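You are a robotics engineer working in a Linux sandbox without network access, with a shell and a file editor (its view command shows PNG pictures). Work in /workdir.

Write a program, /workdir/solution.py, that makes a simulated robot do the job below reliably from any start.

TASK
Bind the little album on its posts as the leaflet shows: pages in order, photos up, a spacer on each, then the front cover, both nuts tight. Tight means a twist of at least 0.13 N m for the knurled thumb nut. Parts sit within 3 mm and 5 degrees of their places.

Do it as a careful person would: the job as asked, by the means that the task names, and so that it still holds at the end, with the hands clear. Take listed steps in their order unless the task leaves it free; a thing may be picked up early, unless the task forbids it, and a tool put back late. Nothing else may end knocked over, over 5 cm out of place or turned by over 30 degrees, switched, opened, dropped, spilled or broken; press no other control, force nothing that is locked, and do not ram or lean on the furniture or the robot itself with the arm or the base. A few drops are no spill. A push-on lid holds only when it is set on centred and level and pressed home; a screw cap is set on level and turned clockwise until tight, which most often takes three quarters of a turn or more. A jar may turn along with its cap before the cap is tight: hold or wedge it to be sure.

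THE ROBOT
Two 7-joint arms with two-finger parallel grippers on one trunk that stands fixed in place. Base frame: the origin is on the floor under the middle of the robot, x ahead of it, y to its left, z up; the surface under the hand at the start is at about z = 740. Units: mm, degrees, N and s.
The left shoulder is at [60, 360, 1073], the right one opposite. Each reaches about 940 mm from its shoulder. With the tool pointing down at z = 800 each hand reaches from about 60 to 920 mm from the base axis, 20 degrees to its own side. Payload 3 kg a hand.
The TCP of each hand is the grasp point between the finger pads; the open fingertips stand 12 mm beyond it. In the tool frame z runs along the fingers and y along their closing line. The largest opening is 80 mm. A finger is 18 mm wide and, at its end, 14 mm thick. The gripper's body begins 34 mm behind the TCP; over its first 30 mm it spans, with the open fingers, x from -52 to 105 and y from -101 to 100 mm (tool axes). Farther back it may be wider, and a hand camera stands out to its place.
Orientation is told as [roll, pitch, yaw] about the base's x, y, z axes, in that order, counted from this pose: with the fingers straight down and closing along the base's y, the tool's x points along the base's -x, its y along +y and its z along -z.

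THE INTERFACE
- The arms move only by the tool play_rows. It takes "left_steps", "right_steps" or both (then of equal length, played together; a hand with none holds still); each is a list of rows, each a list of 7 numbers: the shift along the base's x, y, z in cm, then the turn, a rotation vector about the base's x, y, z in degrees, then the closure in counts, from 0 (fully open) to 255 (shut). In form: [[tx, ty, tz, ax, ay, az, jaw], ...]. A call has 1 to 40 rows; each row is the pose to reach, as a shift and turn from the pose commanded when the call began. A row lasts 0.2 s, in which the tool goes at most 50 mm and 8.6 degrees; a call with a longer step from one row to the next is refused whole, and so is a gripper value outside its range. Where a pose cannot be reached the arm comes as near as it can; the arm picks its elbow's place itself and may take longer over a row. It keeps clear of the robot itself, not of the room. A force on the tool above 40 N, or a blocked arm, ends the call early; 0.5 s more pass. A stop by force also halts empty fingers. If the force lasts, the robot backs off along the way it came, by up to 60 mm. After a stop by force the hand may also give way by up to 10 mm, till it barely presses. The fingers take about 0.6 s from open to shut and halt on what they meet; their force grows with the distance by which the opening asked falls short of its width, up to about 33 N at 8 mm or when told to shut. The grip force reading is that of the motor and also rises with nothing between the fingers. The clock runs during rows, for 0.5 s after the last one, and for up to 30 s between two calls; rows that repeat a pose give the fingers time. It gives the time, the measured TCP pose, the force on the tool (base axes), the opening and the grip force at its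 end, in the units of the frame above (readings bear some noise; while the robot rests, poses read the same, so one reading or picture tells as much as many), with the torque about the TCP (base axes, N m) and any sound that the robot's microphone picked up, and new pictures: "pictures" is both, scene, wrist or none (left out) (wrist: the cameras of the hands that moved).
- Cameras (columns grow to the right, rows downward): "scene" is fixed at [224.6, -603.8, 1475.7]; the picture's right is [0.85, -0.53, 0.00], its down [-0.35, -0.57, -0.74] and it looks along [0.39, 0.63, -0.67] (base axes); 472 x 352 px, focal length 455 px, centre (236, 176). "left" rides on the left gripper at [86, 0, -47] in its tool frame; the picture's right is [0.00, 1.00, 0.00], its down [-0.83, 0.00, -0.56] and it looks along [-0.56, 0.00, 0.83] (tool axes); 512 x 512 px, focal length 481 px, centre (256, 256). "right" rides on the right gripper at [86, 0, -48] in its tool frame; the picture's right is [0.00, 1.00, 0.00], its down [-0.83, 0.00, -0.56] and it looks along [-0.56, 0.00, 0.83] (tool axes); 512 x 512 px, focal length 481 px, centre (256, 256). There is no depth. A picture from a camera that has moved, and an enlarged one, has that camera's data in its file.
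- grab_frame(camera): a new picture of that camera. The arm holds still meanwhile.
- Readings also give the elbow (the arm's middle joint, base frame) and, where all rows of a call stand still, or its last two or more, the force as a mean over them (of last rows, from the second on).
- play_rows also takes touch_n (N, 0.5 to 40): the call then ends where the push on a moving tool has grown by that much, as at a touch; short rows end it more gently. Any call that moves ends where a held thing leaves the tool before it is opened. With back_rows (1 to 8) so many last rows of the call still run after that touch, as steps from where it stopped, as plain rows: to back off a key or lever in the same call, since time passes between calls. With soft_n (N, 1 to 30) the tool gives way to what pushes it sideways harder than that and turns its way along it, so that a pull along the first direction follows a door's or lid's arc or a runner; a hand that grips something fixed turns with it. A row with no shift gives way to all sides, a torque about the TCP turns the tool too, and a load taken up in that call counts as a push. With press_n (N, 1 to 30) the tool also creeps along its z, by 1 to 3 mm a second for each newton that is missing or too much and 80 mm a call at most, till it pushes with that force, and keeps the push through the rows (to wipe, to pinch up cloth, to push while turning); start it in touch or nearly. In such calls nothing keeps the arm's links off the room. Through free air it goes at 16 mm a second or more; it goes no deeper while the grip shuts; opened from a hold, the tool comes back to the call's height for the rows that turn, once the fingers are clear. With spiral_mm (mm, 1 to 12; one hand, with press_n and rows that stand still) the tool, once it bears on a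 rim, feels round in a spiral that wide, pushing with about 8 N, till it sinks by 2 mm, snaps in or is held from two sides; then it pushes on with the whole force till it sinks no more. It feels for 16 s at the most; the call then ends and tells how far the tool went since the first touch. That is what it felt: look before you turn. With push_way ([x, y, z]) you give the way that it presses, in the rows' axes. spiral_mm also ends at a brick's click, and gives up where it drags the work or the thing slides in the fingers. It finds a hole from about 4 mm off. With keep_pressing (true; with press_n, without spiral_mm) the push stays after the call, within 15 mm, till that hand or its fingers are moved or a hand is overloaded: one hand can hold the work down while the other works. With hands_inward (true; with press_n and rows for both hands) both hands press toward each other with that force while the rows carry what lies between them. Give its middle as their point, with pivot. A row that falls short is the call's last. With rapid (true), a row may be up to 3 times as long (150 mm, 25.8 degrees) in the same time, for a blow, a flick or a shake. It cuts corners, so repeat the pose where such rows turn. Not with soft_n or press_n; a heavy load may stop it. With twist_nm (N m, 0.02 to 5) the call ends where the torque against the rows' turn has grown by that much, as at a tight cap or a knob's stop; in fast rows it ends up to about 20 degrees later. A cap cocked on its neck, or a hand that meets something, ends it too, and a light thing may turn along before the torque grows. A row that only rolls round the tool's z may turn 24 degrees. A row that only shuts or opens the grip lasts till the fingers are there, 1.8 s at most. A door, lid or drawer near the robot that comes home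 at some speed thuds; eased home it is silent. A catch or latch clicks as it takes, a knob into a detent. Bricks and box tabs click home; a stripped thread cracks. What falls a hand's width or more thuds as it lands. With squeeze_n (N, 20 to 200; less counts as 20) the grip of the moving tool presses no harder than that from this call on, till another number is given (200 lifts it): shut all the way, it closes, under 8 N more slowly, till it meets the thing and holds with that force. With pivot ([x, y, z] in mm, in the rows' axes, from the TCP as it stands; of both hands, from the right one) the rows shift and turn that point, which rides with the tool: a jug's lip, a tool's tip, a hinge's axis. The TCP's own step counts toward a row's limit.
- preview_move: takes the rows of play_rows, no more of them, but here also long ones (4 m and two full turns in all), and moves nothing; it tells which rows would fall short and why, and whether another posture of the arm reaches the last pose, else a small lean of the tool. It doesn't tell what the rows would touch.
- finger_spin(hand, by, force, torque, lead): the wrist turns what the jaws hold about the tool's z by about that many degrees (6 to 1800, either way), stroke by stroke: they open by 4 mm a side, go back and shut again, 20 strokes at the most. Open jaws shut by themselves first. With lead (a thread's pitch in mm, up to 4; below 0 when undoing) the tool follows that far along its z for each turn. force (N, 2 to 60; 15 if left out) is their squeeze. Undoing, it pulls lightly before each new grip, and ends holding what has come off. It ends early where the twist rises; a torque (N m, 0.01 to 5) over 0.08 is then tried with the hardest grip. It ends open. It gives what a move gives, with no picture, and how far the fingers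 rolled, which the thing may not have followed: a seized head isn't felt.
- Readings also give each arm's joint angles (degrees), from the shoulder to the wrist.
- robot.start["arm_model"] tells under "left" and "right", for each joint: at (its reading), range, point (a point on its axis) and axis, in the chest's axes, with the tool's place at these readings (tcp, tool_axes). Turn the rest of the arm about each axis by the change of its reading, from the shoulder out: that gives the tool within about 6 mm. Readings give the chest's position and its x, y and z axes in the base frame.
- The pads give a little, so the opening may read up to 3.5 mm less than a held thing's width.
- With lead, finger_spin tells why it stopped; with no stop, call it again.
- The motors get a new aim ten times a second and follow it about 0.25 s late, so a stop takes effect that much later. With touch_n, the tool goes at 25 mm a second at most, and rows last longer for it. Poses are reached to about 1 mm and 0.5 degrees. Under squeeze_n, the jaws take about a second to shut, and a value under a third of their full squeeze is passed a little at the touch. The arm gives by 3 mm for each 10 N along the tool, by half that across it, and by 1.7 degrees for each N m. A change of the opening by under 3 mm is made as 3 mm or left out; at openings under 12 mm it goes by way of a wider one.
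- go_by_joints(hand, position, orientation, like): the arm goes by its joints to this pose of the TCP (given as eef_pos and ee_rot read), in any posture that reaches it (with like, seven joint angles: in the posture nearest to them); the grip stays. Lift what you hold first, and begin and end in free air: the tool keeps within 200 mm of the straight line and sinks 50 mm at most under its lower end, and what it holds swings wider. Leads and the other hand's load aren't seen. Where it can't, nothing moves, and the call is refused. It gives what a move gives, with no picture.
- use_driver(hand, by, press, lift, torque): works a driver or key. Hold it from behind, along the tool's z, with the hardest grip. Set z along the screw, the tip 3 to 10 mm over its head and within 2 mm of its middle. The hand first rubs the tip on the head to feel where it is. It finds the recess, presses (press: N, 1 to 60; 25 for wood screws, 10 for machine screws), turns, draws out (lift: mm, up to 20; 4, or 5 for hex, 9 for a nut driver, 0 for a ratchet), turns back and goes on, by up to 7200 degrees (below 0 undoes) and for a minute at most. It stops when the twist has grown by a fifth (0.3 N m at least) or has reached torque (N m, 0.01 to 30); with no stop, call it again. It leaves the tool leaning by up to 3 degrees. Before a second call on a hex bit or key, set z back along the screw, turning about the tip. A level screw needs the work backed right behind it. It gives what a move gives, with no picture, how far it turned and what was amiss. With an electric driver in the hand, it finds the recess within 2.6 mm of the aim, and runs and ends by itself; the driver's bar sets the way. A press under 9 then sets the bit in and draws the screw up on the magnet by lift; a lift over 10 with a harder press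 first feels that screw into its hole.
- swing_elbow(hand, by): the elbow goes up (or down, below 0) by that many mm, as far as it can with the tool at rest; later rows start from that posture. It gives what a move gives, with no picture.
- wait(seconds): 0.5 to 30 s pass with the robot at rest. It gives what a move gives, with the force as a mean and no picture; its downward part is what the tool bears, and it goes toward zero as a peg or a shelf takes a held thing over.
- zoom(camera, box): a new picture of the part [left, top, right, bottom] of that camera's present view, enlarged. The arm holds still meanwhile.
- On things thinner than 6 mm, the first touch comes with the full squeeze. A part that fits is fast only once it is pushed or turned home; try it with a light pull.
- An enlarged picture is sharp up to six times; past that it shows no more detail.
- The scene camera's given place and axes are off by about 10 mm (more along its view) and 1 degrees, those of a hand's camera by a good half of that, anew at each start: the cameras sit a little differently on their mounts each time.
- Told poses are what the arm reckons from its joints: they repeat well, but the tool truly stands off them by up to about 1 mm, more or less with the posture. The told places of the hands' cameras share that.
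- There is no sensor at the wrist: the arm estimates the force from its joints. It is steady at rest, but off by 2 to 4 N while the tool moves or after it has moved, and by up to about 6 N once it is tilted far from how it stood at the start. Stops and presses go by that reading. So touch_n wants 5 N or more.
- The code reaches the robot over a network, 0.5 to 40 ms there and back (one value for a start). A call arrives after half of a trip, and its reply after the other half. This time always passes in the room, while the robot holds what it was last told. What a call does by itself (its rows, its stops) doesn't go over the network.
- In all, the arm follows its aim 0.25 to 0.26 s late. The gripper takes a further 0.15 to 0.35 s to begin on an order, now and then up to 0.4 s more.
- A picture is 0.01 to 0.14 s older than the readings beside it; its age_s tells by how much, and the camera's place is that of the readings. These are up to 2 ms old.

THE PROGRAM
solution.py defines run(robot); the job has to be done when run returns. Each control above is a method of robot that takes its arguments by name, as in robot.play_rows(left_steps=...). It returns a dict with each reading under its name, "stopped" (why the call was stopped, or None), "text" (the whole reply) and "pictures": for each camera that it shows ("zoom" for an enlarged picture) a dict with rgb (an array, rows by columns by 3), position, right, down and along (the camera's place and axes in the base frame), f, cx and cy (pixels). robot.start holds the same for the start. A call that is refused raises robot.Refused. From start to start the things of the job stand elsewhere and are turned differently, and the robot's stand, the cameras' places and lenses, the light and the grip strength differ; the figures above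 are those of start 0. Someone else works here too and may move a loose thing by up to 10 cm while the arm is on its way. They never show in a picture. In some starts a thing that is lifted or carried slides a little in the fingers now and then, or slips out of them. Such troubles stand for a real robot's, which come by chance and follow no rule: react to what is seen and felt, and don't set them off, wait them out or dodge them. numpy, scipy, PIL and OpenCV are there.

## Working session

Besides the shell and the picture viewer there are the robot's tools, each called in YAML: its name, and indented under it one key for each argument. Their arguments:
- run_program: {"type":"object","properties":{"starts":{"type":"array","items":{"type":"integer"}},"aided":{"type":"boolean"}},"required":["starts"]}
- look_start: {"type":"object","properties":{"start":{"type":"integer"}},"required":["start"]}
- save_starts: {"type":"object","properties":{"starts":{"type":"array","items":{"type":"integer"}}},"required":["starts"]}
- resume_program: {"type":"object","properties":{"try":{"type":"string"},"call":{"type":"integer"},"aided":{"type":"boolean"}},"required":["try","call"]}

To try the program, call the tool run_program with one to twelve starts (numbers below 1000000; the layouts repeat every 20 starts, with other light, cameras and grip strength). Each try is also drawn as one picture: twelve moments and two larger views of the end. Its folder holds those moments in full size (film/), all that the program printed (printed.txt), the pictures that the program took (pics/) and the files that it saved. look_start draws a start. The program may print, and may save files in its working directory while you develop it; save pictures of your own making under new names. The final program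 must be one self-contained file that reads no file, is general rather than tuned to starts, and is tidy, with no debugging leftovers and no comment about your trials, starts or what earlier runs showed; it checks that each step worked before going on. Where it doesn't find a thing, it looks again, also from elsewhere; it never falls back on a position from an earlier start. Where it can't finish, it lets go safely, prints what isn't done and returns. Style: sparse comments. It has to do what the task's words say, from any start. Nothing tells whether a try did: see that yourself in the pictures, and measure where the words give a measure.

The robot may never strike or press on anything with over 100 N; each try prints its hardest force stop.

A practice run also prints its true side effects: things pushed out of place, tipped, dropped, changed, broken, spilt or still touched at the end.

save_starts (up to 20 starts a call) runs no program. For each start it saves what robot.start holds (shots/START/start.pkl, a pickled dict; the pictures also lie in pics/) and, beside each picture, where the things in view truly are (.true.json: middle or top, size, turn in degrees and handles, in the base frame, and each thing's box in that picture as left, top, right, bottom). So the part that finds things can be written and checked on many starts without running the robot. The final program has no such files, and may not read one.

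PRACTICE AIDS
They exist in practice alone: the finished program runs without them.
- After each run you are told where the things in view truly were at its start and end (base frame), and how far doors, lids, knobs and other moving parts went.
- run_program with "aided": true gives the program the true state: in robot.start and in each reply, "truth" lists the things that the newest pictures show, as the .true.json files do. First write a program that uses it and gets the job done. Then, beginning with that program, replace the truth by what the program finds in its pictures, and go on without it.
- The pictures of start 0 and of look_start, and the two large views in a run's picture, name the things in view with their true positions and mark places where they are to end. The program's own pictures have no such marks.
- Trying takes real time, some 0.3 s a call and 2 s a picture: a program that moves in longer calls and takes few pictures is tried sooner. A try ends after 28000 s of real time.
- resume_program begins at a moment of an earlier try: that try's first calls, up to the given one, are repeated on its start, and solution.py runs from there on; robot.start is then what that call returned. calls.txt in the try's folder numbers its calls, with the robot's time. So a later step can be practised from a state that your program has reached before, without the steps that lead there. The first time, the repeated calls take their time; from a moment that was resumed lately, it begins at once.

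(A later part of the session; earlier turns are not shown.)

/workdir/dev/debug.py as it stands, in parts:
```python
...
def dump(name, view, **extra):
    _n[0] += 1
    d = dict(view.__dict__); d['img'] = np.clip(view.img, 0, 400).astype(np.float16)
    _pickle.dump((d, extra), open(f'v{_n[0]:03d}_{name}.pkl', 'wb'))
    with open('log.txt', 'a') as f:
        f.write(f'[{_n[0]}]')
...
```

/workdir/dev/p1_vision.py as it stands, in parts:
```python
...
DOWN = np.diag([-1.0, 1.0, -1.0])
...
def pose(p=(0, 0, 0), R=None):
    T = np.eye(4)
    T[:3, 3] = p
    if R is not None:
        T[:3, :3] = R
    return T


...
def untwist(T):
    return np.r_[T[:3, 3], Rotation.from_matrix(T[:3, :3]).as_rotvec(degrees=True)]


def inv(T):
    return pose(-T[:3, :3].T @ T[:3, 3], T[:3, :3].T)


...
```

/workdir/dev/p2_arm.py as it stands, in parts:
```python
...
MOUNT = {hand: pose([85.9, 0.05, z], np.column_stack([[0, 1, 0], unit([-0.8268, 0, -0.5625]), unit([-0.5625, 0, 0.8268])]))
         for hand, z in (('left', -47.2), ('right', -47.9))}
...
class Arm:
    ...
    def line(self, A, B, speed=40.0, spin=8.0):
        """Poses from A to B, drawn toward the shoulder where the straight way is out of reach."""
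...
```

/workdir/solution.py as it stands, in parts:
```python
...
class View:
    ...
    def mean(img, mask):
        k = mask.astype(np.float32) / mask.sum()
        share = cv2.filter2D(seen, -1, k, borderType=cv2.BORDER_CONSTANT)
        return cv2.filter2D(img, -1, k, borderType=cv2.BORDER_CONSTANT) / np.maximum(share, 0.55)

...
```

```bash
cd /workdir; for k in 26; do echo == $k; sed -n '/nut right\|nut left/,$p' runs/017_start$k/log.txt | cut -c1-200 | head -120; done
```

```text
== 26
nut left  1.94 [-1.14  0.31 13.92] [ 0.13 -0.04 -0.99] t 628.0
[119]  loc nut [680.63  15.28 753.98] 0.0 0.0 0.92
[120]  loc nut [680.45  14.99 754.01] 0.0 0.0 0.98
[121]  held [ 0.05  0.49  0.24 -0.02 -0.05  0.  ] 1.0 16.5
[122]  held [ 0.39 -0.06 -0.19  0.28  0.35 -0.  ] 1.0 16.5
  home 1 0.28
  nut on None 4.66 [-3.7  0.6  3.5]
[123]  nut at [-49.97  20.02  47.32] 0.91
[124]  nut at [-49.95  20.02  47.32] 0.91
  strokes 40 [-0.86  0.49 -0.16] [ 0.14 -0.08 -0.99] (696.2760564031385, -7.009585741408188)
[125]  nut at [-50.31  19.95  47.49] 0.98
    stroke 0 0.04 0.0 [-1.  -2.1  1.7] None
    stroke 0 0.0 0.0 [-1.7 -0.8  0.8] None
    stroke 0 -0.03 0.0 [-0.6 -1.5 -0.5] None
    stroke 0 0.12 0.0 [-0.9 -0.8  0.4] None
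    stroke 0 -0.08 0.0 [-1.  -1.  -1.7] None
    stroke 0 0.06 0.0 [-1.1 -0.9 -0.8] None
    stroke 0 -0.03 0.0 [ 0.  -0.5 -0.8] None
    stroke 0 -0.04 0.0 [-0.3 -2.   0. ] None
    stroke 0 0.06 0.0 [-0.6 -0.4  1.1] None
    stroke 0 0.08 0.0 [-0.9 -1.3  0.6] None
    stroke 0 -0.03 0.0 [-0.6 -0.2 -1.2] None
    stroke 0 0.04 0.0 [-1.1 -0.7 -0.7] None
    stroke 0 0.02 0.0 [-1.7  0.4  0. ] None
    stroke 0 0.14 0.0 [-1.1 -0.2  1.4] None
    stroke 0 0.01 0.0 [-1.5 -2.3 -1.4] None
[126]  nut at [-50.28  19.47  44.79] 1.0
    stroke 0 0.09 0.0 [-1.  -1.6 -0.4] None
    stroke 0 0.03 0.0 [-2.   0.3  0.2] None
    stroke 0 0.08 0.0 [-0.2 -0.6  0.4] None
    stroke 0 0.01 0.0 [-1.1 -0.2  0.2] None
    stroke 0 0.03 0.0 [-0.1 -0.8  0.3] None
    stroke 0 -0.09 0.0 [-0.3 -0.1  0.8] None
    stroke 0 0.12 0.0 [-1.2 -1.9  0.1] None
    stroke 0 0.04 0.0 [-1.5  0.5  0.5] None
    stroke 0 0.07 0.0 [ 0.9 -0.7 -0.3] None
    stroke 0 -0.07 0.0 [-0.1 -0.8 -0.5] None
    stroke 0 0.1 0.0 [-1.7 -0.4  0.6] None
[127]  nut at [-50.28  19.37  43.26] 0.99
    stroke 30.0 0.04 0.05 [-1.2  0.2  0.2] None
    stroke 30.0 0.01 0.05 [-1.2 -1.1 -0.7] None
    stroke 0 0.06 0.06 [-0.9 -1.1 -0.2] None
    stroke 0 0.08 0.06 [ 1.4  0.7 -0.8] None
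    stroke 0 0.18 0.13 [ 1.3  1.2 -1. ] None
    stroke 0 0.14 0.1 [-0.5  4.4  1.6] None
    stroke 0 0.14 0.11 [ 0.1 -0.7  1.7] None
  twist 0.11 0.11 34
    stroke 0 0.13 0.12 [ 0.8 -0.2  0.7] None
  twist 0.11 0.11 51
    stroke 0 0.13 0.12 [-0.5  1.4 -0.3] None
  twist 0.11 0.11 68
    stroke 0 0.13 0.1 [ 1.   0.7 -0.6] None
  twist 0.11 0.11 85
    stroke 0 0.11 0.12 [-0.8  0.8 -0.7] None
    stroke 0 0.14 0.1 [ 0.1  1.  -0.3] None
    stroke 0 0.12 0.11 [ 0.2  0.8 -2.7] None
    stroke 0 0.13 0.12 [ 1.2  1.  -0.2] None
    stroke 0 0.17 0.09 [ 0.5  1.1 -1.8] None
    stroke 0 0.15 0.12 [ 1.2  1.6 -0.1] None
  twist 0.14 0.11 34
    stroke 0 0.16 0.12 [-0.4  0.7  0.5] None
  twist 0.14 0.11 51
    stroke 0 0.17 0.09 [ 2.   0.4 -1.2] None
  twist 0.14 0.11 68
    stroke 0 0.19 0.09 [1.7 2.3 0.7] None
  twist 0.14 0.1 85
[128]  nut at [-49.82  19.    42.91] 0.99
nut right  1.82 [-1.14 -0.31 13.92] [ 0.13  0.04 -0.99] t 692.8
[129]  loc nut [679.39 -54.02 753.86] 0.0 0.0 0.96
[130]  loc nut [679.31 -54.24 753.9 ] -0.0 0.0 0.95
[131]  held [0. 0. 0. 0. 0. 0.] 0.2 16.2
TROUBLE the nut is not seen well in the fingers
  at [677.93 -53.79 767.52] 16.2 1337.6 None
[132]   truth knurled thumb nut [804.0, 29.0, 814.0] 166.0 0
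   truth knurled thumb nut [680.0, -53.0, 760.0] -100.0 0
nut right  1.82 [-1.14 -0.31 13.92] [ 0.13  0.04 -0.99] t 1347.7
[133]  loc nut [680.28 -52.2  753.9 ] -0.0 0.0 0.95
[134]  loc nut [680.38 -52.28 753.93] -0.0 0.0 0.96
[135]  held [0. 0. 0. 0. 0. 0.] 0.2 15.8
TROUBLE the nut is not seen well in the fingers
  at [680.07 -52.11 767.33] 15.8 1354.7 None
[136]   truth knurled thumb nut [804.0, 29.0, 814.0] 166.0 0
   truth knurled thumb nut [681.0, -52.0, 760.0] -99.0 0
nut right  1.82 [-1.14 -0.31 13.92] [ 0.13  0.04 -0.99] t 1368.7
[137]  loc nut [680.63 -50.6  753.92] -0.0 0.0 0.95
[138]  loc nut [681.02 -50.63 753.96] -0.0 0.0 0.93
[139]  held [0. 0. 0. 0. 0. 0.] 0.07 15.8
TROUBLE the nut is not seen well in the fingers
  at [679.93 -50.01 767.54] 15.8 1375.2 None
[140]   truth knurled thumb nut [804.0, 29.0, 814.0] 166.0 0
   truth knurled thumb nut [681.0, -50.0, 760.0] -98.0 0
nut right  1.82 [-1.14 -0.31 13.92] [ 0.13  0.04 -0.99] t 1389.1
[141]  loc nut [680.46 -49.04 753.95] -0.0 0.0 0.97
[142]  loc nut [680.59 -49.14 753.97] -0.0 0.0 0.98
[143]  held [0. 0. 0. 0. 0. 0.] 0.2 15.8
TROUBLE the nut is not seen well in the fingers
  at [679.77 -48.99 767.39] 15.8 1396.0 None
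[144]   truth knurled thumb nut [804.0, 29.0, 814.0] 166.0 0
   truth knurled thumb nut [681.0, -49.0, 760.0] -98.0 0
nut right  1.82 [-1.14 -0.31 13.92] [ 0.13  0.04 -0.99] t 1409.7
[145]  loc nut [680.88 -47.77 753.96] -0.0 0.0 0.98
[146]  loc nut [680.37 -47.89 753.97] -0.0 0.01 0.99
[147]  held [0. 0. 0. 0. 0. 0.] 0.03 15.8
TROUBLE the nut is not seen well in the fingers
  at [679.78 -47.98 767.28] 15.8 1416.6 None
[148]   truth knurled thumb nut [804.0, 29.0, 814.0] 166.0 0
   truth knurled thumb nut [681.0, -47.0, 760.0] -98.0 0
nut right  1.82 [-1.14 -0.31 13.92] [ 0.13  0.04 -0.99] t 1430.3
[149]  loc nut [681.13 -47.23 753.96] -0.0 0.0 0.99
[150]  loc nut [680.59 -47.2  753.97] -0.0 0.01 0.99
[151]  held [0. 0. 0. 0. 0. 0.] 0.1 15.8
TROUBLE the nut is not seen well in the fingers
  at [679.75 -47.19 767.5 ] 15.8 1437.2 None
[152]   truth knurled thumb nut [804.0, 29.0, 814.0] 166.0 0
   truth knurled thumb nut [681.0, -47.0, 760.0] -98.0 0
nut right  1.82 [-1.14 -0.31 13.92] [ 0.13  0.04 -0.99] t 1451.1
[153]  loc nut [680.98 -45.79 753.96] -0.0 0.0 0.97
[154]  loc nut [679.87 -45.79 753.95] -0.0 0.01 1.0
[155]  held [0. 0. 0. 0. 0. 0.] 0.0 15.8
TROUBLE the nut is not seen well in the fingers
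```

```bash
cd /workdir; cat dev/show.py dev/load.py; ls runs/017_start26/ | grep -E "v1(21|31|35|39)"; python3 dev/show.py 4 runs/017_start26/v121* runs/017_start26/v130* runs/017_start26/v131* runs/017_start26/v135*; python3 - <<'E'
from PIL import Image
print(Image.open('/tmp/m.png').size)
E
```

```text
exec(open('/workdir/dev/load.py').read())
# usage: show.py cols file.pkl ... ; overlays the expected pose (green) and refit edges (red)
cols=int(sys.argv[1]); ims=[]
for f in sys.argv[2:]:
    v,ex=undump(f); name=os.path.basename(f)[:-4]; kind=name.split('_')[-1]
    sets=[]
    T=ex.get('T'); T=v.tool@ex['H'] if 'H' in ex else T
    if 'nutpost' in name: kind='nut'
    if T is not None and kind in TINT:
        T2,fit=fit_part([v],kind,T,(6,3,3,1,6,2))
        e=part_edges(v,kind,T2,.7)
        sets=[(e.uv,(255,255,0))]
        if kind!='nut': sets.append((v.px(apply(T,outline(kind)[0])),(0,255,0)))
        print(name,'grey',v.grey,untwist(inv(T)@T2),round(fit,2))
    im=draw(v,sets,k=1).copy(); cv2.putText(im,f.split('/')[-2][4:]+' '+name,(4,14),0,.5,(255,255,0)); ims.append(im)
while len(ims)%cols: ims.append(0*ims[0])
Image.fromarray(np.vstack([np.hstack(ims[i:i+cols]) for i in range(0,len(ims),cols)])).save('/tmp/m.png')
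import sys, json, glob, pickle, os
from PIL import Image
exec(open('/workdir/dev/p1_vision.py').read()+open('/workdir/dev/p2_arm.py').read())
np.set_printoptions(precision=2,suppress=True,linewidth=200)
def log(*a): print(*[round(float(x), 3) if isinstance(x, (float, np.floating)) else x for x in a])
def pic(f):
    d=json.load(open(f[:-4]+'.json')); d['rgb']=np.array(Image.open(f).convert('RGB')); return d
def undump(f):
    d,extra=pickle.load(open(f,'rb')); v=View.__new__(View); v.__dict__.update(d); v.img=v.img.astype(np.float32); return v,extra
def draw(v,sets,out=None,k=2):
    im=cv2.resize(np.clip(v.img,0,255).astype(np.uint8),None,fx=k,fy=k,interpolation=cv2.INTER_CUBIC)
    for uv,col in sets:
        for u in uv: cv2.circle(im,tuple(int(round(a)) for a in (np.clip(u,-9,9999)+.5)*k-.5),1,col,-1)
    if out: Image.fromarray(im).save(out)
    return im
v121_held_nut.pkl
v131_held_nut.pkl
v135_held_nut.pkl
v139_held_nut.pkl
v121_held_nut grey [-0.05  0.04] [-0.2   0.56  0.36  0.01  0.12  0.  ] 1.0
v130_loc_nut grey [0.01 0.  ] [-1.32 -0.48  0.71 -0.15  1.01  0.  ] 1.0
v131_held_nut grey [0.01 0.01] [0. 0. 0. 0. 0. 0.] 0.2
v135_held_nut grey [0.01 0.01] [0. 0. 0. 0. 0. 0.] 0.2
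(2048, 512)
```

View /tmp/m.png

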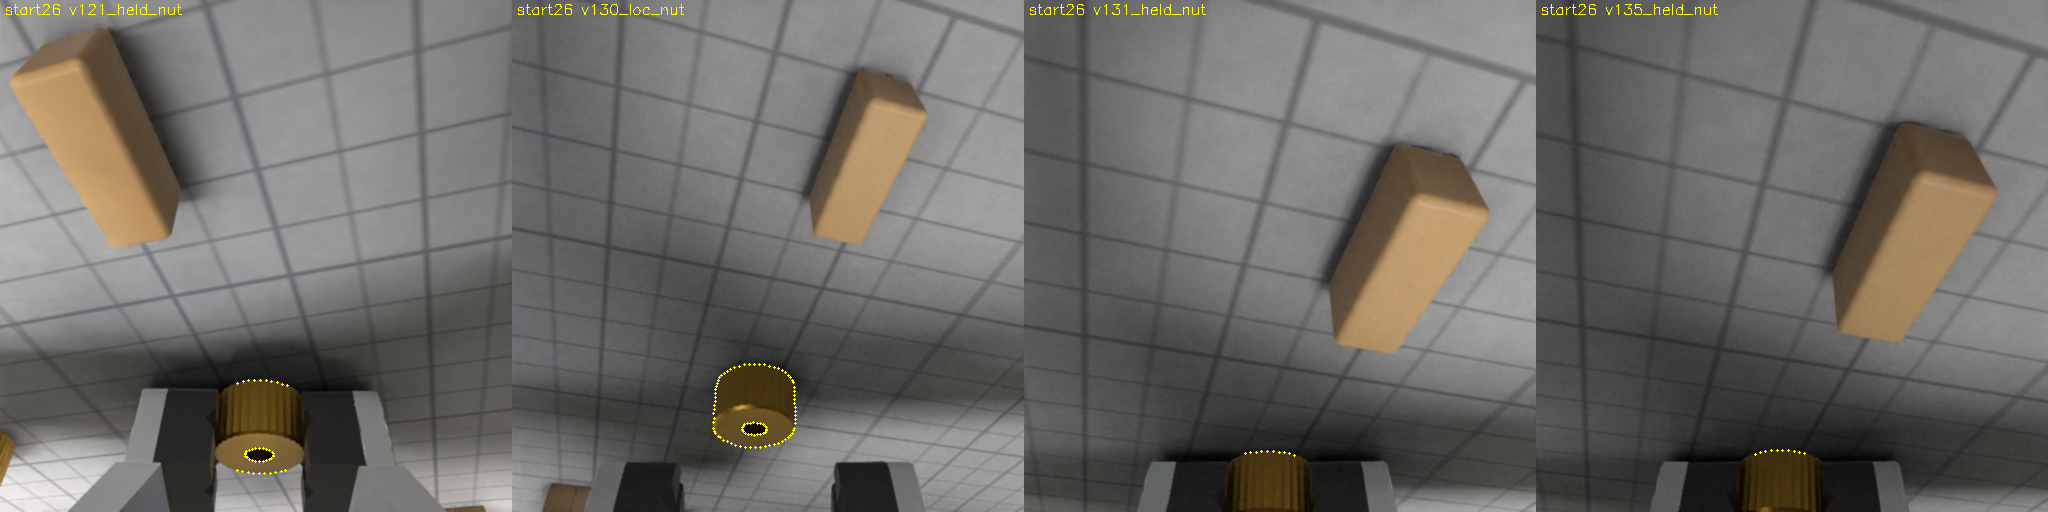

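```bash
cd /workdir; ls shots | tr '\n' ' '; python3 - <<'E'
exec(open('/workdir/dev/load.py').read())
for k in sorted(map(int,os.listdir('shots'))):
    s=pickle.load(open(f'shots/{k}/start.pkl','rb'))
    out=[]
    for h in('left','right'):
        p=s['pictures'][h]
        R = Rotation.from_euler('xyz', s[h + '_ee_rot'], degrees=True).as_matrix() @ DOWN
        T=inv(pose(s[h+'_eef_pos'],R))@pose(p['position'], np.column_stack([p['right'], p['down'], p['along']]))
        out.append((round(p['f']),untwist(inv(MOUNT[h])@T).round(1).tolist()))
    print(k,out)
E
grep -h calib runs/0*/log.txt | cut -c1-120 | sort -u | head -40
```

```text
0 1 10 11 12 13 14 15 16 17 18 19 2 3 4 5 6 7 8 9 0 [(481, [-0.3, 0.5, 0.5, -0.0, 0.0, 0.1]), (481, [-0.4, 0.7, 0.2, 0.0, 0.0, 0.0])]
1 [(481, [-0.8, -0.2, -0.1, 0.1, -0.0, 0.0]), (481, [-0.7, 0.0, -0.1, 0.1, -0.0, 0.1])]
2 [(481, [-0.3, -0.1, 0.2, -0.1, -0.1, 0.0]), (481, [-0.4, -0.1, -0.0, -0.1, -0.0, 0.1])]
3 [(481, [-0.1, -0.4, -0.6, -0.1, -0.1, 0.0]), (481, [-0.2, -0.6, -0.5, -0.1, -0.0, -0.0])]
4 [(481, [-0.3, 0.3, -0.1, -0.0, -0.1, -0.1]), (481, [-0.1, 0.5, 0.3, -0.1, -0.1, 0.0])]
5 [(481, [0.3, 0.0, 0.1, -0.1, -0.0, 0.1]), (481, [0.2, -0.4, -0.1, -0.0, 0.0, 0.0])]
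6 [(481, [0.2, 0.1, 0.9, 0.0, 0.0, 0.1]), (481, [0.5, -0.2, -0.1, 0.1, 0.1, 0.1])]
7 [(481, [0.2, 0.3, -0.1, 0.0, 0.0, 0.1]), (481, [0.4, 0.4, 0.1, 0.1, 0.0, 0.1])]
8 [(481, [0.0, 0.6, 0.3, 0.0, 0.0, -0.0]), (481, [0.1, 1.0, 0.5, -0.0, -0.0, -0.0])]
9 [(481, [0.7, -0.1, -0.1, -0.0, -0.0, 0.1]), (481, [0.5, -0.6, -0.2, -0.0, -0.0, 0.0])]
10 [(481, [0.4, 0.1, -0.0, 0.1, -0.0, -0.0]), (481, [0.8, 0.1, -0.1, 0.1, -0.0, -0.0])]
11 [(481, [-0.3, 0.4, 0.0, -0.0, 0.0, -0.0]), (481, [-0.1, 0.7, 0.4, -0.0, 0.1, -0.1])]
12 [(481, [-0.2, -0.0, -0.1, -0.0, 0.0, -0.0]), (481, [-0.6, -0.1, -0.4, -0.1, 0.0, -0.0])]
13 [(481, [0.2, -0.5, -0.2, 0.1, -0.0, 0.0]), (481, [0.1, -0.8, -0.6, 0.1, -0.0, 0.1])]
14 [(481, [0.0, 0.1, 0.0, -0.1, -0.0, -0.0]), (481, [0.1, 0.1, 0.5, -0.1, -0.0, 0.0])]
15 [(481, [0.3, 0.5, 0.3, 0.1, 0.0, 0.1]), (481, [0.4, 0.6, 0.3, 0.1, 0.1, 0.1])]
16 [(481, [0.4, 0.4, -0.1, 0.1, 0.0, 0.0]), (481, [0.6, 0.3, -0.1, 0.0, 0.0, -0.0])]
17 [(481, [0.3, 0.6, 0.3, -0.0, -0.0, -0.1]), (481, [0.8, 0.2, 0.1, -0.0, -0.1, -0.0])]
18 [(481, [0.4, 0.1, 0.3, 0.0, 0.1, -0.0]), (481, [0.5, -0.3, 0.2, 0.0, 0.0, 0.0])]
19 [(481, [-0.4, 0.4, -0.1, 0.0, -0.0, -0.1]), (481, [-0.8, 0.4, 0.4, 0.0, 0.1, -0.1])]
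calib left [  1.41  -0.16 -13.01  -0.22  -0.03   0.3 ] [0.47 0.63 0.32] 0.15 10 753.66
calib left [ 2.04  3.02 16.04 -0.07 -0.42 -0.3 ] [0.36 0.51 0.28] 0.14 9 753.53
calib left [ 2.15  2.91  4.39 -0.12  0.02  0.  ] [0.45 0.6  0.31] 0.16 9 753.57
calib left [ 2.44  2.11  5.2  -0.18 -0.14  0.2 ] [0.44 0.59 0.3 ] 0.15 10 752.93
calib left [ 3.07  2.09  7.37 -0.75  0.02 -1.16] [0.44 0.56 0.3 ] 0.17 9 754.09
calib left [ 3.1   1.82  7.23 -0.76 -0.01 -0.94] [0.43 0.57 0.3 ] 0.17 10 754.36
calib left [ 5.37 -0.29  0.98 -0.33 -0.01 -0.24] [0.43 0.54 0.31] 0.2 10 753.54
calib left [-0.41  4.93 -1.54 -0.45 -0.42 -0.62] [0.46 0.59 0.31] 0.14 11 753.28
calib left [-0.6   4.94 -1.79 -0.5  -0.35 -0.78] [0.46 0.58 0.31] 0.12 10 753.83
calib left [-3.18 -0.42 -7.43 -0.28 -0.15 -0.37] [0.53 0.68 0.36] 0.22 8 753.22
calib left [-3.62 -0.17 -7.59 -0.23 -0.06 -0.31] [0.52 0.65 0.33] 0.21 9 753.28
calib right [  7.73  -3.23 -12.88   0.27   0.62  -0.37] [0.49 0.67 0.34] 0.2 10 754.27
calib right [  8.32  -3.79 -12.64   0.16   0.44  -0.08] [0.52 0.82 0.37] 0.18 8 754.09
calib right [ 2.98 -7.04 -1.1   0.32 -0.25  0.1 ] [0.43 0.54 0.31] 0.18 11 754.66
calib right [ 3.17 -2.   -8.78  0.12 -0.14  0.27] [0.47 0.59 0.33] 0.21 11 754.19
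calib right [ 3.27 -6.74 -0.7   0.44 -0.36  0.31] [0.42 0.53 0.31] 0.2 10 753.82
calib right [ 4.04  2.37  0.25 -0.08 -0.25  0.04] [0.38 0.54 0.3 ] 0.14 12 753.45
calib right [-1.47 -3.92  6.18  0.1  -0.13 -0.13] [0.4  0.51 0.3 ] 0.14 10 754.2
calib right [-3.3  -0.03  7.02 -0.43  0.08  0.16] [0.4  0.53 0.3 ] 0.18 11 754.39
calib right [-3.48  0.03  7.59 -0.3   0.19 -0.49] [0.4  0.52 0.3 ] 0.19 11 753.44
calib right [-4.9   7.55  0.35 -0.18 -0.02 -0.08] [0.44 0.64 0.32] 0.21 10 756.02
```

```bash
cd /workdir; ls runs/017_start24 | grep -v pkl | head -20; cat runs/017_start24/printed.txt | tail -30 | cut -c1-300; wc -l runs/017_start24/calls.txt; tail -60 runs/017_start24/calls.txt | cut -c1-250 | head -40; grep -il "crack" runs/*/calls.txt; cat dev/x1.py
```

```text
calls.txt
film
film.png
log.txt
pics
printed.txt
solution.py
Not done: the nut does not get tight
978 runs/017_start24/calls.txt
919 1237.6 s play_rows
920 1238.3 s play_rows
921 1239.7 s play_rows
922 1244.0 s play_rows
923 1245.7 s play_rows
924 1246.4 s play_rows
925 1247.8 s play_rows
926 1248.5 s play_rows
927 1249.2 s play_rows
928 1249.9 s play_rows
929 1250.6 s play_rows
930 1252.5 s play_rows
931 1253.2 s play_rows
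932 1254.0 s play_rows
933 1254.7 s play_rows
934 1256.0 s play_rows
935 1256.7 s play_rows
936 1257.5 s play_rows
937 1258.2 s play_rows
938 1258.9 s play_rows
939 1259.6 s play_rows
940 1260.9 s play_rows
941 1261.6 s play_rows
942 1262.3 s play_rows
943 1263.1 s play_rows
944 1264.4 s play_rows
945 1265.1 s play_rows
946 1265.8 s play_rows
947 1266.6 s play_rows
948 1267.3 s play_rows
949 1268.6 s play_rows
950 1272.9 s play_rows
951 1274.6 s play_rows
952 1275.9 s play_rows
953 1276.6 s play_rows
954 1277.3 s play_rows
955 1278.0 s play_rows
956 1278.8 s play_rows
957 1279.5 s play_rows
958 1280.2 s play_rows


def run(robot):
    job = Job(robot); job.seen = []
    R, L = job.arms
    z = 764
    job.note_parts(job.overview(L, 200), z)
    L.go(pose([450, 450, 1050], attitude(0)))
    job.note_parts(job.overview(R, -80), z)
    job.note_parts(job.overview(R, -360), z)
    for s, kind, T in sorted(job.seen, key=lambda s: -s[0]):
        if all(np.linalg.norm(T[:2, 3] - p.T[:2, 3]) > 30 for p in job.parts):
            job.parts.append(Part(kind, T))
    log([(p.kind, p.T[:3, 3]) for p in job.parts])
    back = [p for p in job.parts if p.kind == 'back'][0]; job.parts.remove(back)
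    red = [p for p in job.parts if p.kind == 'red'][0]
    job.calibrate(R, red)
    if np.cos(np.radians(heading(back.T) + 90)) < 0: back.T = back.T @ pose(R=turn(UP, 180))
    job.find_posts(R, back.T)
    A = job.album[R]
    G = grip_pose('red', 0, 180, 0)
    log('yaw', R.yaw_of(red.T @ G))
    if R.yaw_of(red.T @ G) < 0: G = grip_pose('red', 0, 0, 0)
    R.jaw = R.counts(74)
    R.go(moved(red.T @ G, [0, 0, 80]))
    v = R.look(); T, fit, sp = fit_part([v], 'red', red.T, reaches=(12, 7, 4, 2.5, 1.6, 1, .7)); log(T[:3, 3], heading(T), tilt(T), fit, sp)
    R.go(moved(T @ G, [0, 0, 18]))
    v = R.look(); dump('pre', v); T, fit, sp = fit_part([v], 'red', T); log(T[:3, 3], heading(T), tilt(T), fit, sp)
    T = pose(T[:3, 3], turn(UP, heading(T)))
    log(R.go(T @ G, speed=8, touch_n=8), R.tool[:3, 3], (T @ G)[:3, 3])
    R.set_jaw(0, 5); log('width', R.width, R.reply['right_grip_force'], R.force)
    def held(H):
        v = R.look(); dump('held', v)
        T, fit, sp = fit_part([v], 'red', v.tool @ H, sigma=(6, 3, 3, 3, 6, 3)); H = inv(v.tool) @ T
        log('held', untwist(G @ H), fit, sp, R.width); return H
    H = held(inv(G))
    R.go(moved(R.aim, [0, 0, 75]), speed=20); H = held(H)
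    goal = A @ pose([0, 0, POST_TOP + 2.5])
    def err():
        X = inv(goal) @ R.tool @ H
        return untwist(X), [np.linalg.norm(apply(X, [s * 50, 20, 0])[:2] - [s * 50, 20]).round(2) for s in (-1, 1)]
    tgt = goal @ inv(H)
    R.go(moved(tgt, [0, 0, 12])); H = held(H); tgt = goal @ inv(H)
    for rep in range(3):
        c = tgt
        R.go(moved(c, [20 * (rep - 1), -30, 12])); R.go(moved(c, [0, 0, 12]))
        for k in range(3):
            R.go(moved(c, [0, 0, 10]), hold=0); R.go(c, speed=4); log('plain', rep, k, *err())
            c = tgt @ inv(R.tool) @ c
    for rep in range(3):
        c = tgt
        R.go(moved(c, [20 * (rep - 1), -30, 12])); R.go(moved(c, [0, 0, 12]))
        for k in range(3):
            off = lambda a, h: moved(c @ twist(np.array([3, 3, 0, 1, 1, 1.5]) * a), [0, 0, h])
            R.play([off(1, 12)] * 2 + [off(.5, 11), off(0, 10), off(0, 7), off(0, 4), off(0, 2), c, c]); log('side', rep, k, *err())
            c = tgt @ inv(R.tool) @ c
    for rep in range(3):
        c = tgt
        R.go(moved(c, [20 * (rep - 1), -30, 12])); R.go(moved(c, [0, 0, 12]))
        for k in range(3):
            off = lambda a, h: moved(c @ twist(np.array([1.5, 1.5, 0, .7, .7, 1]) * a), [0, 0, h])
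            R.play([off(a, 9) for a in (1, 1, -.8, -.8, .6, .6, -.45, -.45, .3, .3, -.2, -.2, 0)] + [off(0, 7), off(0, 4), off(0, 2), c, c]); log('dither', rep, k, *err())
            c = tgt @ inv(R.tool) @ c
    c = R.aim
    H = held(H); log(*err())
    for d in (3, 6, 10, 20, 30, 40, 46):
        st = R.go(moved(c, [0, 0, -d]), speed=4, touch_n=6); log(d, st, *err(), R.force)
        if d in (3, 10, 46): H = held(H)
        if st: break
    R.set_jaw(66); v = R.look(); dump('rel', v)
    R.go(moved(R.aim, [0, 0, 70])); v = R.look(); dump('after', v)
    T, fit, sp = fit_part([v], 'red', A @ pose([0, 0, 3])); log(untwist(inv(A) @ T), fit, sp)
```

```bash
cd /workdir; grep -n "def tighten" -A42 dev/p3_old.py; for d in runs/012_start2 runs/011_start2 runs/010_start2; do echo $d; tail -30 $d/log.txt | cut -c1-220; done
```

```text
454:    def tighten(self, arm, T):
455-        for _ in range(8):
456-            T = self.nut_on_post(arm, T)
457-            grip = arm.within_reach(pose(T[:3, 3] + 15 * UP, attitude(yaw_and_lean(arm.aim[:3, :3])[0])))
458-            grip = pose(T[:3, 3] + 5.5 * UP - 9.5 * grip[:3, 2], grip[:3, :3])
459-            arm.jaw = arm.counts(2 * NUT_R + 12)
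460-            self.move(arm, grip, speed=5)
461-            reply = self.robot.finger_spin(hand=arm.hand, by=900, force=15, torque=TIGHT, lead=PITCH)
462-            arm.take(reply)
463-            arm.aim, arm.jaw = arm.tool, arm.counts(arm.width)
464-            log('  spin', tilt(grip), reply['stopped'], '|', reply['text'][:260].replace('\n', ' '), {k: v for k, v in reply.items() if 'fingers' in k or 'strokes' in k or 'twist' in k})
465-            if reply.get('fingers rolled', 900) < 880:
466-                break
467-        T = self.nut_on_post(arm, T)
468-        self.let_go(arm, 'nut')
469-
470-    def fetch(self, kind, post=None):
471-        """Picks a part of this kind so that it can go to the album, by way of the other arm if need be."""
472-        for _ in range(6):
473-            parts = [part for part in self.parts if part.kind == kind]
474-            if not parts:
475-                raise Trouble(f'no {name_of(kind)} is in sight')
476-            (cost, arm, G), part = min(((self.plan(part, post), part) for part in parts), key=lambda p: p[0][0])
477-            place = None
478-            if arm is None:
479-                (cost, arm, G), part = min(((self.plan(part, direct=False), part) for part in parts), key=lambda p: p[0][0])
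480-                place = None if arm is None else self.relay_place(arm, part, G)
481-                if place is None:
482-                    raise Trouble(f'the {name_of(kind)} is out of reach')
483-            log(kind, arm.hand, 'relay' if place is not None else '', cost, G[:3, 3], G[:3, 2], 't', arm.reply['t'])
484-            H = self.pick(arm, part, G)
485-            if H is None:
486-                continue
487-            if place is None:
488-                return arm, part, H
489-            self.set_down(arm, part, H, place)
490-        raise Trouble(f'the {name_of(kind)} could not be picked up')
491-
492-    def bind(self):
493-        self.survey()
494-        right, left = self.arms
495-        pages = self.read_leaflet(right)
496-        for arm in (left, right):
runs/012_start2
runs/011_start2
runs/010_start2tail: cannot open 'runs/012_start2/log.txt' for reading: No such file or directory
tail: cannot open 'runs/011_start2/log.txt' for reading: No such file or directory
tail: cannot open 'runs/010_start2/log.txt' for reading: No such file or directory
```

```bash
cd /workdir; for d in runs/012_start2 runs/011_start2 runs/010_start2; do echo $d; ls $d | grep -v pkl | tr '\n' ' '; tail -22 $d/printed.txt | cut -c1-420; done; tail -25 runs/012_start2/solution.py; grep -h "spin" runs/013_start2[1467]/log.txt | cut -c1-400 | head -12
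```

```text
runs/012_start2
calls.txt film film.png pics printed.txt solution.py rest [0.04, 0.04, 0.04, 0.05, 0.04, 0.04, 0.04, 0.04]
18.0 -70.0 28.2 16.4 hold 0.038
-13.0 -74.0 28.5 16.1 hold 0.152
-14.0 -74.0 28.4 16.1 hold -0.017
base 0.019 0.094
5 10 0.097 | -5 10 0.066 | -15 23 0.027 | -25 30 0.087 | -35 30 0.116 | -45 30 0.25 | -55 30 0.222 | -65 30 0.22 | -75 30 0.262 | -85 30 0.279 | -95 22 0.201 | -105 20 0.084 | 
runs/011_start2
calls.txt film film.png pics printed.txt solution.py [-51.0]
160 28.5 0.1 [(21.8, 0.04), (18.8, 0.03), (15.5, -0.07), (12.6, 0.15), (9.9, 0.02), (6.5, 0.11), (3.9, 0.0), (0.6, -0.13)] [-51.0]
255 16.1 27.8 [(21.6, -0.06), (18.8, 0.03), (16.0, 0.24), (13.0, 0.23), (9.8, 0.11), (7.1, 0.16), (3.9, 0.15), (0.9, 0.21)] [-64.0]
160 30.1 0.0 [(21.8, 0.17), (18.7, -0.13), (15.9, 0.01), (12.4, 0.06), (9.8, -0.12), (6.6, 0.11), (3.6, -0.05), (0.8, -0.04)] [-64.0]
255 16.1 27.5 [(21.6, -0.07), (18.8, 0.09), (15.7, 0.09), (12.9, 0.06), (9.9, 0.09), (6.9, -0.08), (3.8, 0.26), (0.9, 0.26)] [-64.0]
0.1 stopped in row 2 (right hand): the torque grew by the amount asked; the commanded pose is  -0.9 -0.04 [-64.0]
0.13 stopped in row 2 (right hand): the torque grew by the amount asked; the commanded pose is  -1.1 -0.1 [-64.0]
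0.16 stopped in row 4 (right hand): the torque grew by the amount asked; the commanded pose is  -4.8 0.16 [-64.0]
0.2 stopped in row 3 (right hand): the torque grew by the amount asked; the commanded pose is  -1.4 -0.01 [-64.0]
0.25 stopped in row 17 (right hand): the torque grew by the amount asked; the commanded pose is -24.2 0.15 [-65.0]
undo 160 [(3.3, -0.02), (6.2, 0.09), (9.1, 0.11), (12.1, 0.24), (15.1, 0.02), (18.2, -0.03), (21.4, -0.14), (24.1, 0.0), (27.3, -0.02), (30.2, 0.07), (33.2, 0.17), (36.1, -0.08), (39.5, 0.09)]
undo 255 [(3.4, 0.11), (6.0, -0.23, -64.0), (8.9, -0.18, -61.0), (12.3, -0.12, -58.0), (15.1, 0.01, -55.0), (18.0, -0.12, -52.0), (21.1, -0.1, -49.0), (24.2, -0.1, -46.0), (27.3, -0.2, -43.0), (30.1, -0.17, -40.0), (33.3, -0.07, -37.0), (36.3, 0.0, -34.0), (39.3, -0.06, -31.0)]
runs/010_start2
calls.txt film film.png pics printed.txt solution.py ([(-51.0, [808.0, 819.0])], [])
0.13 the twist at the wrist rose to the torque asked for 2.0 2 [] ([(-52.0, [808.0, 819.0])], [])
0.2 None 200.0 3 [] ([(-53.0, [808.0, 819.0])], [])
0.2 the twist at the wrist rose to the torque asked for 164.0 5 [] ([(-56.0, [808.0, 819.0])], [])
0.3 None 200.0 3 [] ([(-57.0, [808.0, 819.0])], [])
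0.4 None 200.0 3 [] ([(-58.0, [808.0, 819.0])], [])
0.5 None 200.0 3 [] ([(-59.0, [808.0, 819.0])], [])
0.7 None 200.0 3 [] ([(-59.0, [808.0, 819.0])], [])
1.0 None 200.0 2 [] ([(-60.0, [808.0, 819.0])], [])
import numpy as np
def run(robot):
    def nut():
        r=robot.grab_frame(camera='right')
        return [t['yaw'] for t in r['truth'] if 'nut' in t['name'] and t['centre'][1]<-100][0]
    def rows(a,jaw,n=1,hold=0,**k):
        return robot.play_rows(right_steps=[[0,0,0,0,0,-a*min(1,(i+1)/n),jaw] for i in range(n+hold)],**k)
    print('rest',[robot.wait(seconds=.5)['right_torque'][2] for _ in range(8)])
    D=[];B=[]
    rows(0,160,hold=3); rows(25,160,n=5)
    for rep in range(3):
        rows(0,255,hold=5); rows(-70,255,n=14,hold=1); y0=nut(); r=rows(0,255); a0=r['right_ee_rot'][2]
        for i in range(110):
            r=rows(1,255); D.append((y0+r['right_ee_rot'][2]-a0,r['right_torque'][2]))
        print(y0,nut(),r['right_grip_force'],r['right_width'],'hold',np.mean([robot.wait(seconds=.5)['right_torque'][2] for _ in range(12)]).round(3))
        rows(0,160,hold=3); rows(-40-20,160,n=10)
        for i in range(20): B.append(rows(1,160)['right_torque'][2])
    D=np.array(D); print('base',np.mean(B).round(3),np.std(B).round(3))
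    for a in range(10,-110,-10):
        s=(D[:,0]<a)&(D[:,0]>=a-10)
        if s.any(): print(a-5,s.sum(),D[s,1].mean().round(3),end=' | ')
```

```bash
cd /workdir; grep -n "grab_frame" runs/017_start24/calls.txt | tail -4;  grep -n "grab_frame" runs/017_start27/calls.txt | tail -4; tail -3 runs/017_start27/calls.txt
cat > /tmp/x.py <<'E'
import numpy as np
def run(robot):
    def nut():
        r=robot.grab_frame(camera='right')
        return [(t['centre'], t['yaw']) for t in r['truth'] if ('nut' in t['name'] and t['centre'][2]>790) or 'back' in t['name']]
    def rows(a,jaw,n=1,hold=0,**k):
        return robot.play_rows(right_steps=[[0,0,0,0,0,-a*min(1,(i+1)/n),jaw] for i in range(n+hold)],**k)
    print(nut(), [t['name'] for t in robot.start.get('truth',[])])
    for rep,sq in enumerate((30,30,30,200,200,200,30,200)):
        rows(-120,160,n=15,hold=1); r=rows(0,255,hold=2,squeeze_n=sq)
        g=(r['right_grip_force'],r['right_width'])
        D=[];G=[]
        for i in range(24):
            r=rows(5,255); D.append(r['right_torque'][2]); G.append(r['right_grip_force'])
        print(sq,g,np.round(np.mean(np.reshape(D,(-1,4)),1),2),np.round(np.mean(D),3),np.round(G[::6]),r['right_width'],r['right_ft_force'],r['right_eef_pos'],r.get('sound'),nut())
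        rows(0,160,hold=2)
    print(r['text'])
E
cp /tmp/x.py solution.py
```

```text
340:340 532.2 s grab_frame
343:343 537.7 s grab_frame
384:384 655.7 s grab_frame
417:417 750.4 s grab_frame
375:375 589.9 s grab_frame
378:378 595.1 s grab_frame
439:439 734.8 s grab_frame
496:496 864.8 s grab_frame
1095 1433.5 s play_rows
1096 1435.0 s play_rows
1097 1439.5 s play_rows
```

resume_program:
  try: "017_start24"
  call: 417
  aided: true

```text
start 24: the program ran to its end; ended at 952 s after 225 calls; force stops 0; side effects: none; picture: runs/018_start24/film.png
truly, at the start (base frame, mm): red album page middle [695.0, -380.0, 767.0], turned -90.0 degrees; spacer strip middle [755.0, 155.0, 766.0], turned 0.0 degrees; yellow album page middle [585.0, 40.0, 767.0], turned -90.0 degrees; spacer strip middle [755.0, 210.0, 766.0], turned 0.0 degrees; green album page middle [805.0, 40.0, 767.0], turned -90.0 degrees; spacer strip middle [755.0, -495.0, 766.0], turned 0.0 degrees; teal album page middle [585.0, -380.0, 767.0], turned -90.0 degrees; spacer strip middle [755.0, -550.0, 766.0], turned 0.0 degrees; pink album page middle [695.0, 40.0, 767.0], turned -90.0 degrees; spacer strip middle [565.0, -170.0, 766.0], turned -90.0 degrees; front cover middle [805.0, -380.0, 766.0], turned -90.0 degrees; knurled thumb nut middle [630.0, -135.0, 759.0], turned -90.0 degrees; knurled thumb nut middle [630.0, -205.0, 759.0], turned -90.0 degrees; red twine middle [812.0, 312.0, 745.0]; back cover middle [735.0, -170.0, 792.0], turned -90.0 degrees; grey project board middle [695.0, -170.0, 755.0], turned -90.0 degrees
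truly, at the end (base frame, mm): red album page middle [735.0, -170.0, 773.0], turned -90.0 degrees; spacer strip middle [755.0, -171.0, 796.0], turned -91.0 degrees; yellow album page middle [736.0, -170.0, 780.0], turned -90.0 degrees; spacer strip middle [754.0, -171.0, 803.0], turned -91.0 degrees; green album page middle [735.0, -169.0, 787.0], turned -90.0 degrees; spacer strip middle [755.0, -170.0, 782.0], turned 90.0 degrees; teal album page middle [735.0, -171.0, 794.0], turned -90.0 degrees; spacer strip middle [755.0, -170.0, 789.0], turned 90.0 degrees; pink album page middle [735.0, -170.0, 801.0], turned -91.0 degrees; spacer strip middle [755.0, -170.0, 775.0], turned -90.0 degrees; front cover middle [735.0, -170.0, 807.0], turned -91.0 degrees; knurled thumb nut middle [630.0, -135.0, 759.0], turned -90.0 degrees; knurled thumb nut middle [755.0, -120.0, 814.0], turned -163.0 degrees; back cover middle [735.0, -170.0, 792.0], turned -90.0 degrees; grey project board middle [695.0, -170.0, 755.0], turned -90.0 degrees; album leaflet middle [1019.0, -189.0, 873.0], turned -85.0 degrees
ow album page', 'spacer strip', 'green album page', 'spacer strip', 'teal album page', 'spacer strip', 'pink album page', 'spacer strip', 'front cover', 'knurled thumb nut', 'knurled thumb nut', 'back cover', 'grey project board', 'album leaflet']
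30 (26.4, 17.0) [ 0.07  0.2   0.02  0.01  0.17 -0.  ] 0.078 [26. 27. 25. 24.] 17.0 [0.4, -0.1, 2.2] [755.0, -120.0, 824.0] None [([755.0, -120.0, 814.0], -114.0), ([735.0, -170.0, 792.0], -90.0)]
30 (24.1, 16.3) [0.2  0.01 0.13 0.12 0.02 0.19] 0.114 [25. 24. 27. 21.] 17.0 [0.1, 0.5, 2.5] [755.0, -119.5, 824.3] None [([755.0, -120.0, 814.0], -119.0), ([735.0, -169.0, 792.0], -90.0)]
30 (27.3, 16.3) [0.13 0.07 0.01 0.08 0.04 0.21] 0.09 [26. 27. 25. 23.] 17.0 [-0.5, 1.6, 0.9] [755.1, -119.5, 824.4] None [([755.0, -120.0, 814.0], -122.0), ([735.0, -169.0, 792.0], -90.0)]
200 (41.0, 16.6) [0.15 0.3  0.35 0.18 0.38 0.11] 0.244 [41. 41. 42. 42.] 16.6 [-0.9, 0.8, 2.4] [754.6, -119.6, 823.9] None [([755.0, -120.0, 814.0], -153.0), ([735.0, -169.0, 792.0], -90.0)]
200 (41.2, 16.3) [ 0.29 -0.03  0.24  0.06  0.25  0.14] 0.158 [42. 41. 41. 40.] 16.6 [2.1, 0.9, 3.1] [754.3, -119.4, 824.2] None [([755.0, -120.0, 814.0], -156.0), ([735.0, -170.0, 792.0], -90.0)]
200 (41.4, 15.9) [0.31 0.09 0.32 0.15 0.14 0.2 ] 0.201 [41. 41. 41. 41.] 17.0 [1.3, -0.3, 1.5] [755.1, -119.7, 824.0] None [([755.0, -120.0, 814.0], -159.0), ([735.0, -170.0, 792.0], -90.0)]
30 (24.4, 16.3) [0.16 0.1  0.18 0.06 0.09 0.13] 0.12 [24. 24. 24. 24.] 17.0 [1.5, 1.1, 1.7] [754.7, -119.6, 824.1] None [([755.0, -120.0, 814.0], -160.0), ([735.0, -170.0, 792.0], -90.0)]
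200 (40.8, 15.9) [0.33 0.08 0.17 0.15 0.1  0.27] 0.183 [41. 41. 41. 41.] 17.0 [0.0, 2.2, 1.2] [754.7, -119.6, 824.3] None [([755.0, -120.0, 814.0], -163.0), ([735.0, -170.0, 792.0], -90.0)]
t: 950.7
left_eef_pos: [429.3, 470.2, 1059.7]
left_ee_rot: [0.2, -0.2, 0.2]
left_ft_force: [0.0, 2.0, 0.5]
left_torque: [-0.08, 0.04, 0.05]
left_width: 27.8
left_grip_force: 0.0
left_joint angles: [-5.1, -28.6, -10.8, 148.6, -6.2, 59.5, -11.3]
left_elbow: [-21.2, 367.9, 1389.1]
right_eef_pos: [754.7, -119.6, 824.3]
right_ee_rot: [0.0, -0.1, -29.8]
right_ft_force: [0.0, 2.2, 1.2]
right_torque: [-0.16, -0.25, 0.19]
right_width: 17.0
right_grip_force: 41.4
right_joint angles: [0.8, 54.2, 25.1, 77.5, -25.3, 53.9, 61.4]
right_elbow: [358.9, -321.0, 1197.0]
right joints allow a turn about the tool's z of: [80.0, -280.0]
chest position: [-0.1, 0.0, 1073.0]
chest axes: [[1.0, 0.0, 0.0], [0.0, 1.0, 0.0], [0.0, 0.0, 1.0]]
```

```bash
cd /workdir; cat > solution.py <<'E'
import numpy as np, pickle
def run(robot):
    def nut():
        r=robot.grab_frame(camera='right')
        return [t['yaw'] for t in r['truth'] if ('nut' in t['name'] and t['centre'][2]>790)][0]
    def rows(a,jaw,n=1,hold=0,**k):
        return robot.play_rows(right_steps=[[0,0,0,0,0,-a*min(1,(i+1)/n),jaw] for i in range(n+hold)],**k)
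    out=[]
    for rep,sq in enumerate((200,200,200,200,200,200,30,30,30)):
        rows(-90,160,n=12,hold=1); r=rows(0,255,hold=2,squeeze_n=sq)
        D=[]
        for i in range(60):
            r=rows(1.5,255); D.append((r['right_ee_rot'][2],r['right_torque'][2],r['right_width'],r['right_grip_force'],nut() if i%10==9 and rep<2 else 0))
        out.append((sq,nut(),D))
        rows(0,160,hold=2)
    pickle.dump(out,open('d.pkl','wb'))
    print([o[1] for o in out])
E
```

```text
(no output)
```

resume_program:
  try: "017_start24"
  call: 417
  aided: true

```text
start 24: the program ran to its end; ended at 1199 s after 588 calls; force stops 0; side effects: none; picture: runs/019_start24/film.png
truly, at the start (base frame, mm): red album page middle [695.0, -380.0, 767.0], turned -90.0 degrees; spacer strip middle [755.0, 155.0, 766.0], turned 0.0 degrees; yellow album page middle [585.0, 40.0, 767.0], turned -90.0 degrees; spacer strip middle [755.0, 210.0, 766.0], turned 0.0 degrees; green album page middle [805.0, 40.0, 767.0], turned -90.0 degrees; spacer strip middle [755.0, -495.0, 766.0], turned 0.0 degrees; teal album page middle [585.0, -380.0, 767.0], turned -90.0 degrees; spacer strip middle [755.0, -550.0, 766.0], turned 0.0 degrees; pink album page middle [695.0, 40.0, 767.0], turned -90.0 degrees; spacer strip middle [565.0, -170.0, 766.0], turned -90.0 degrees; front cover middle [805.0, -380.0, 766.0], turned -90.0 degrees; knurled thumb nut middle [630.0, -135.0, 759.0], turned -90.0 degrees; knurled thumb nut middle [630.0, -205.0, 759.0], turned -90.0 degrees; red twine middle [812.0, 312.0, 745.0]; back cover middle [735.0, -170.0, 792.0], turned -90.0 degrees; grey project board middle [695.0, -170.0, 755.0], turned -90.0 degrees
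truly, at the end (base frame, mm): red album page middle [735.0, -170.0, 773.0], turned -90.0 degrees; spacer strip middle [755.0, -170.0, 796.0], turned -91.0 degrees; yellow album page middle [736.0, -170.0, 780.0], turned -90.0 degrees; spacer strip middle [754.0, -171.0, 803.0], turned -91.0 degrees; green album page middle [735.0, -169.0, 787.0], turned -90.0 degrees; spacer strip middle [755.0, -170.0, 782.0], turned 90.0 degrees; teal album page middle [735.0, -170.0, 794.0], turned -91.0 degrees; spacer strip middle [755.0, -170.0, 789.0], turned 90.0 degrees; pink album page middle [735.0, -170.0, 801.0], turned -91.0 degrees; spacer strip middle [755.0, -170.0, 775.0], turned -90.0 degrees; front cover middle [735.0, -170.0, 807.0], turned -91.0 degrees; knurled thumb nut middle [630.0, -135.0, 759.0], turned -90.0 degrees; knurled thumb nut middle [755.0, -120.0, 814.0], turned 175.0 degrees; back cover middle [735.0, -170.0, 792.0], turned -90.0 degrees; grey project board middle [695.0, -170.0, 755.0], turned -90.0 degrees; album leaflet middle [1019.0, -189.0, 873.0], turned -85.0 degrees
[-139.0, -157.0, -163.0, -169.0, -175.0, -180.0, 179.0, 177.0, 175.0]
```

```bash
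cd /workdir; python3 - <<'E'
import pickle,numpy as np,cv2
o=pickle.load(open('runs/019_start24/d.pkl','rb'))
im=np.full((900,1000,3),255,np.uint8)
for k,(sq,y,D) in enumerate(o):
    D=np.array(D); y0=80+k*100
    cv2.line(im,(0,y0),(1000,y0),(200,200,200)); cv2.line(im,(0,y0-20),(1000,y0-20),(200,255,200))
    cv2.polylines(im,[np.c_[20+np.arange(60)*16,y0-D[:,1]*150].astype(np.int32)],False,(0,0,255))
    cv2.polylines(im,[np.c_[20+np.arange(60)*16,y0-(D[:,2]-16)*40].astype(np.int32)],False,(255,0,0))
    cv2.putText(im,f'{sq} {y} {D[:,1].mean():.3f}',(5,y0-60),0,.5,(0,0,0))
    if k<2: print(D[9::10,4])
cv2.imwrite('/tmp/m.png',im)
E
```

```text
[ -68.  -83.  -97. -111. -124. -139.]
[-150. -152. -153. -154. -156. -157.]
```

View /tmp/m.png

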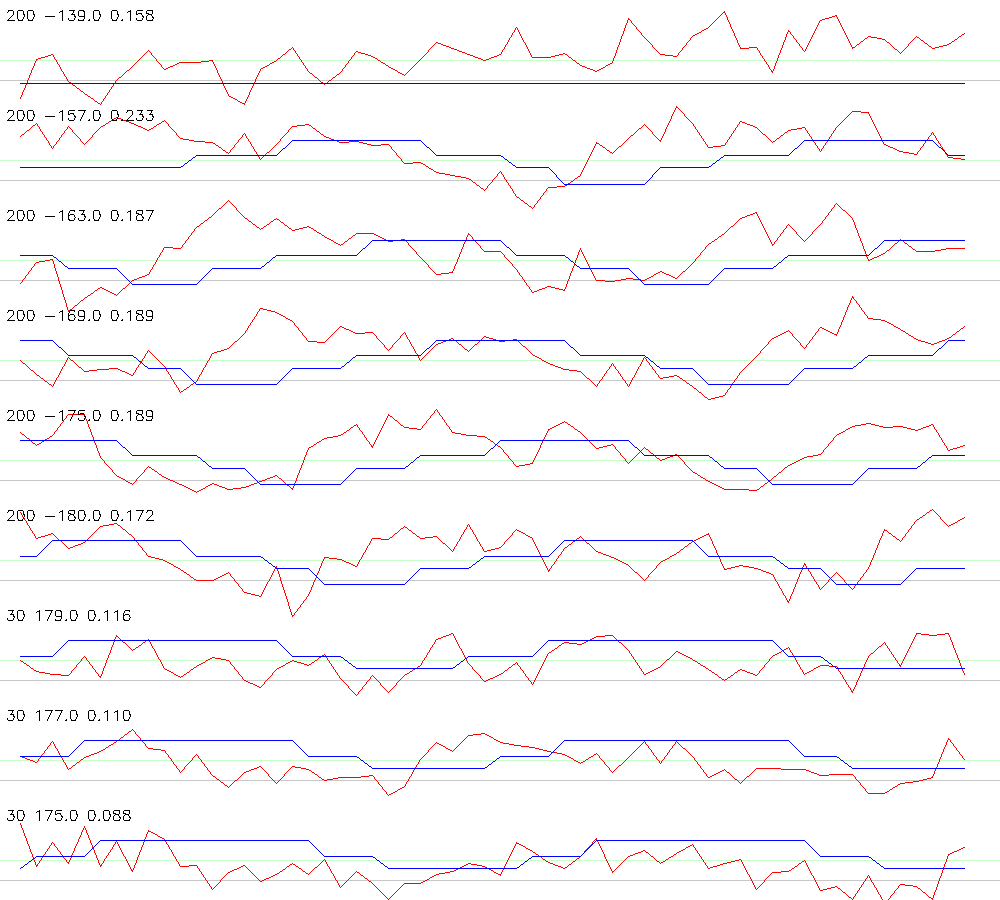

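```bash
cd /workdir; cat > solution.py <<'E'
import numpy as np, pickle
def run(robot):
    def nut():
        r=robot.grab_frame(camera='right')
        return [t['yaw'] for t in r['truth'] if ('nut' in t['name'] and t['centre'][2]>790)][0]
    def rows(a,jaw,n=1,hold=0,**k):
        r = robot.play_rows(right_steps=[[0,0,0,0,0,-a*min(1,(i+1)/n),jaw] for i in range(n+hold)],**k)
        if 'crack' in r['text'] or 'sound' in r['text'] or 'heard' in r['text']: print([l for l in r['text'].split('\n') if 'crack' in l or 'sound' in l or 'heard' in l])
        return r
    out=[]
    for rep in range(40):
        rows(-90,160,n=12,hold=1); r=rows(0,255,hold=2,squeeze_n=20 if rep<8 else 200)
        r=rows(90,255,n=12,hold=1)
        if rep%2: out.append((nut(),r['right_grip_force']))
        rows(0,160,hold=2)
    print(out)
E
```

```text
(no output)
```

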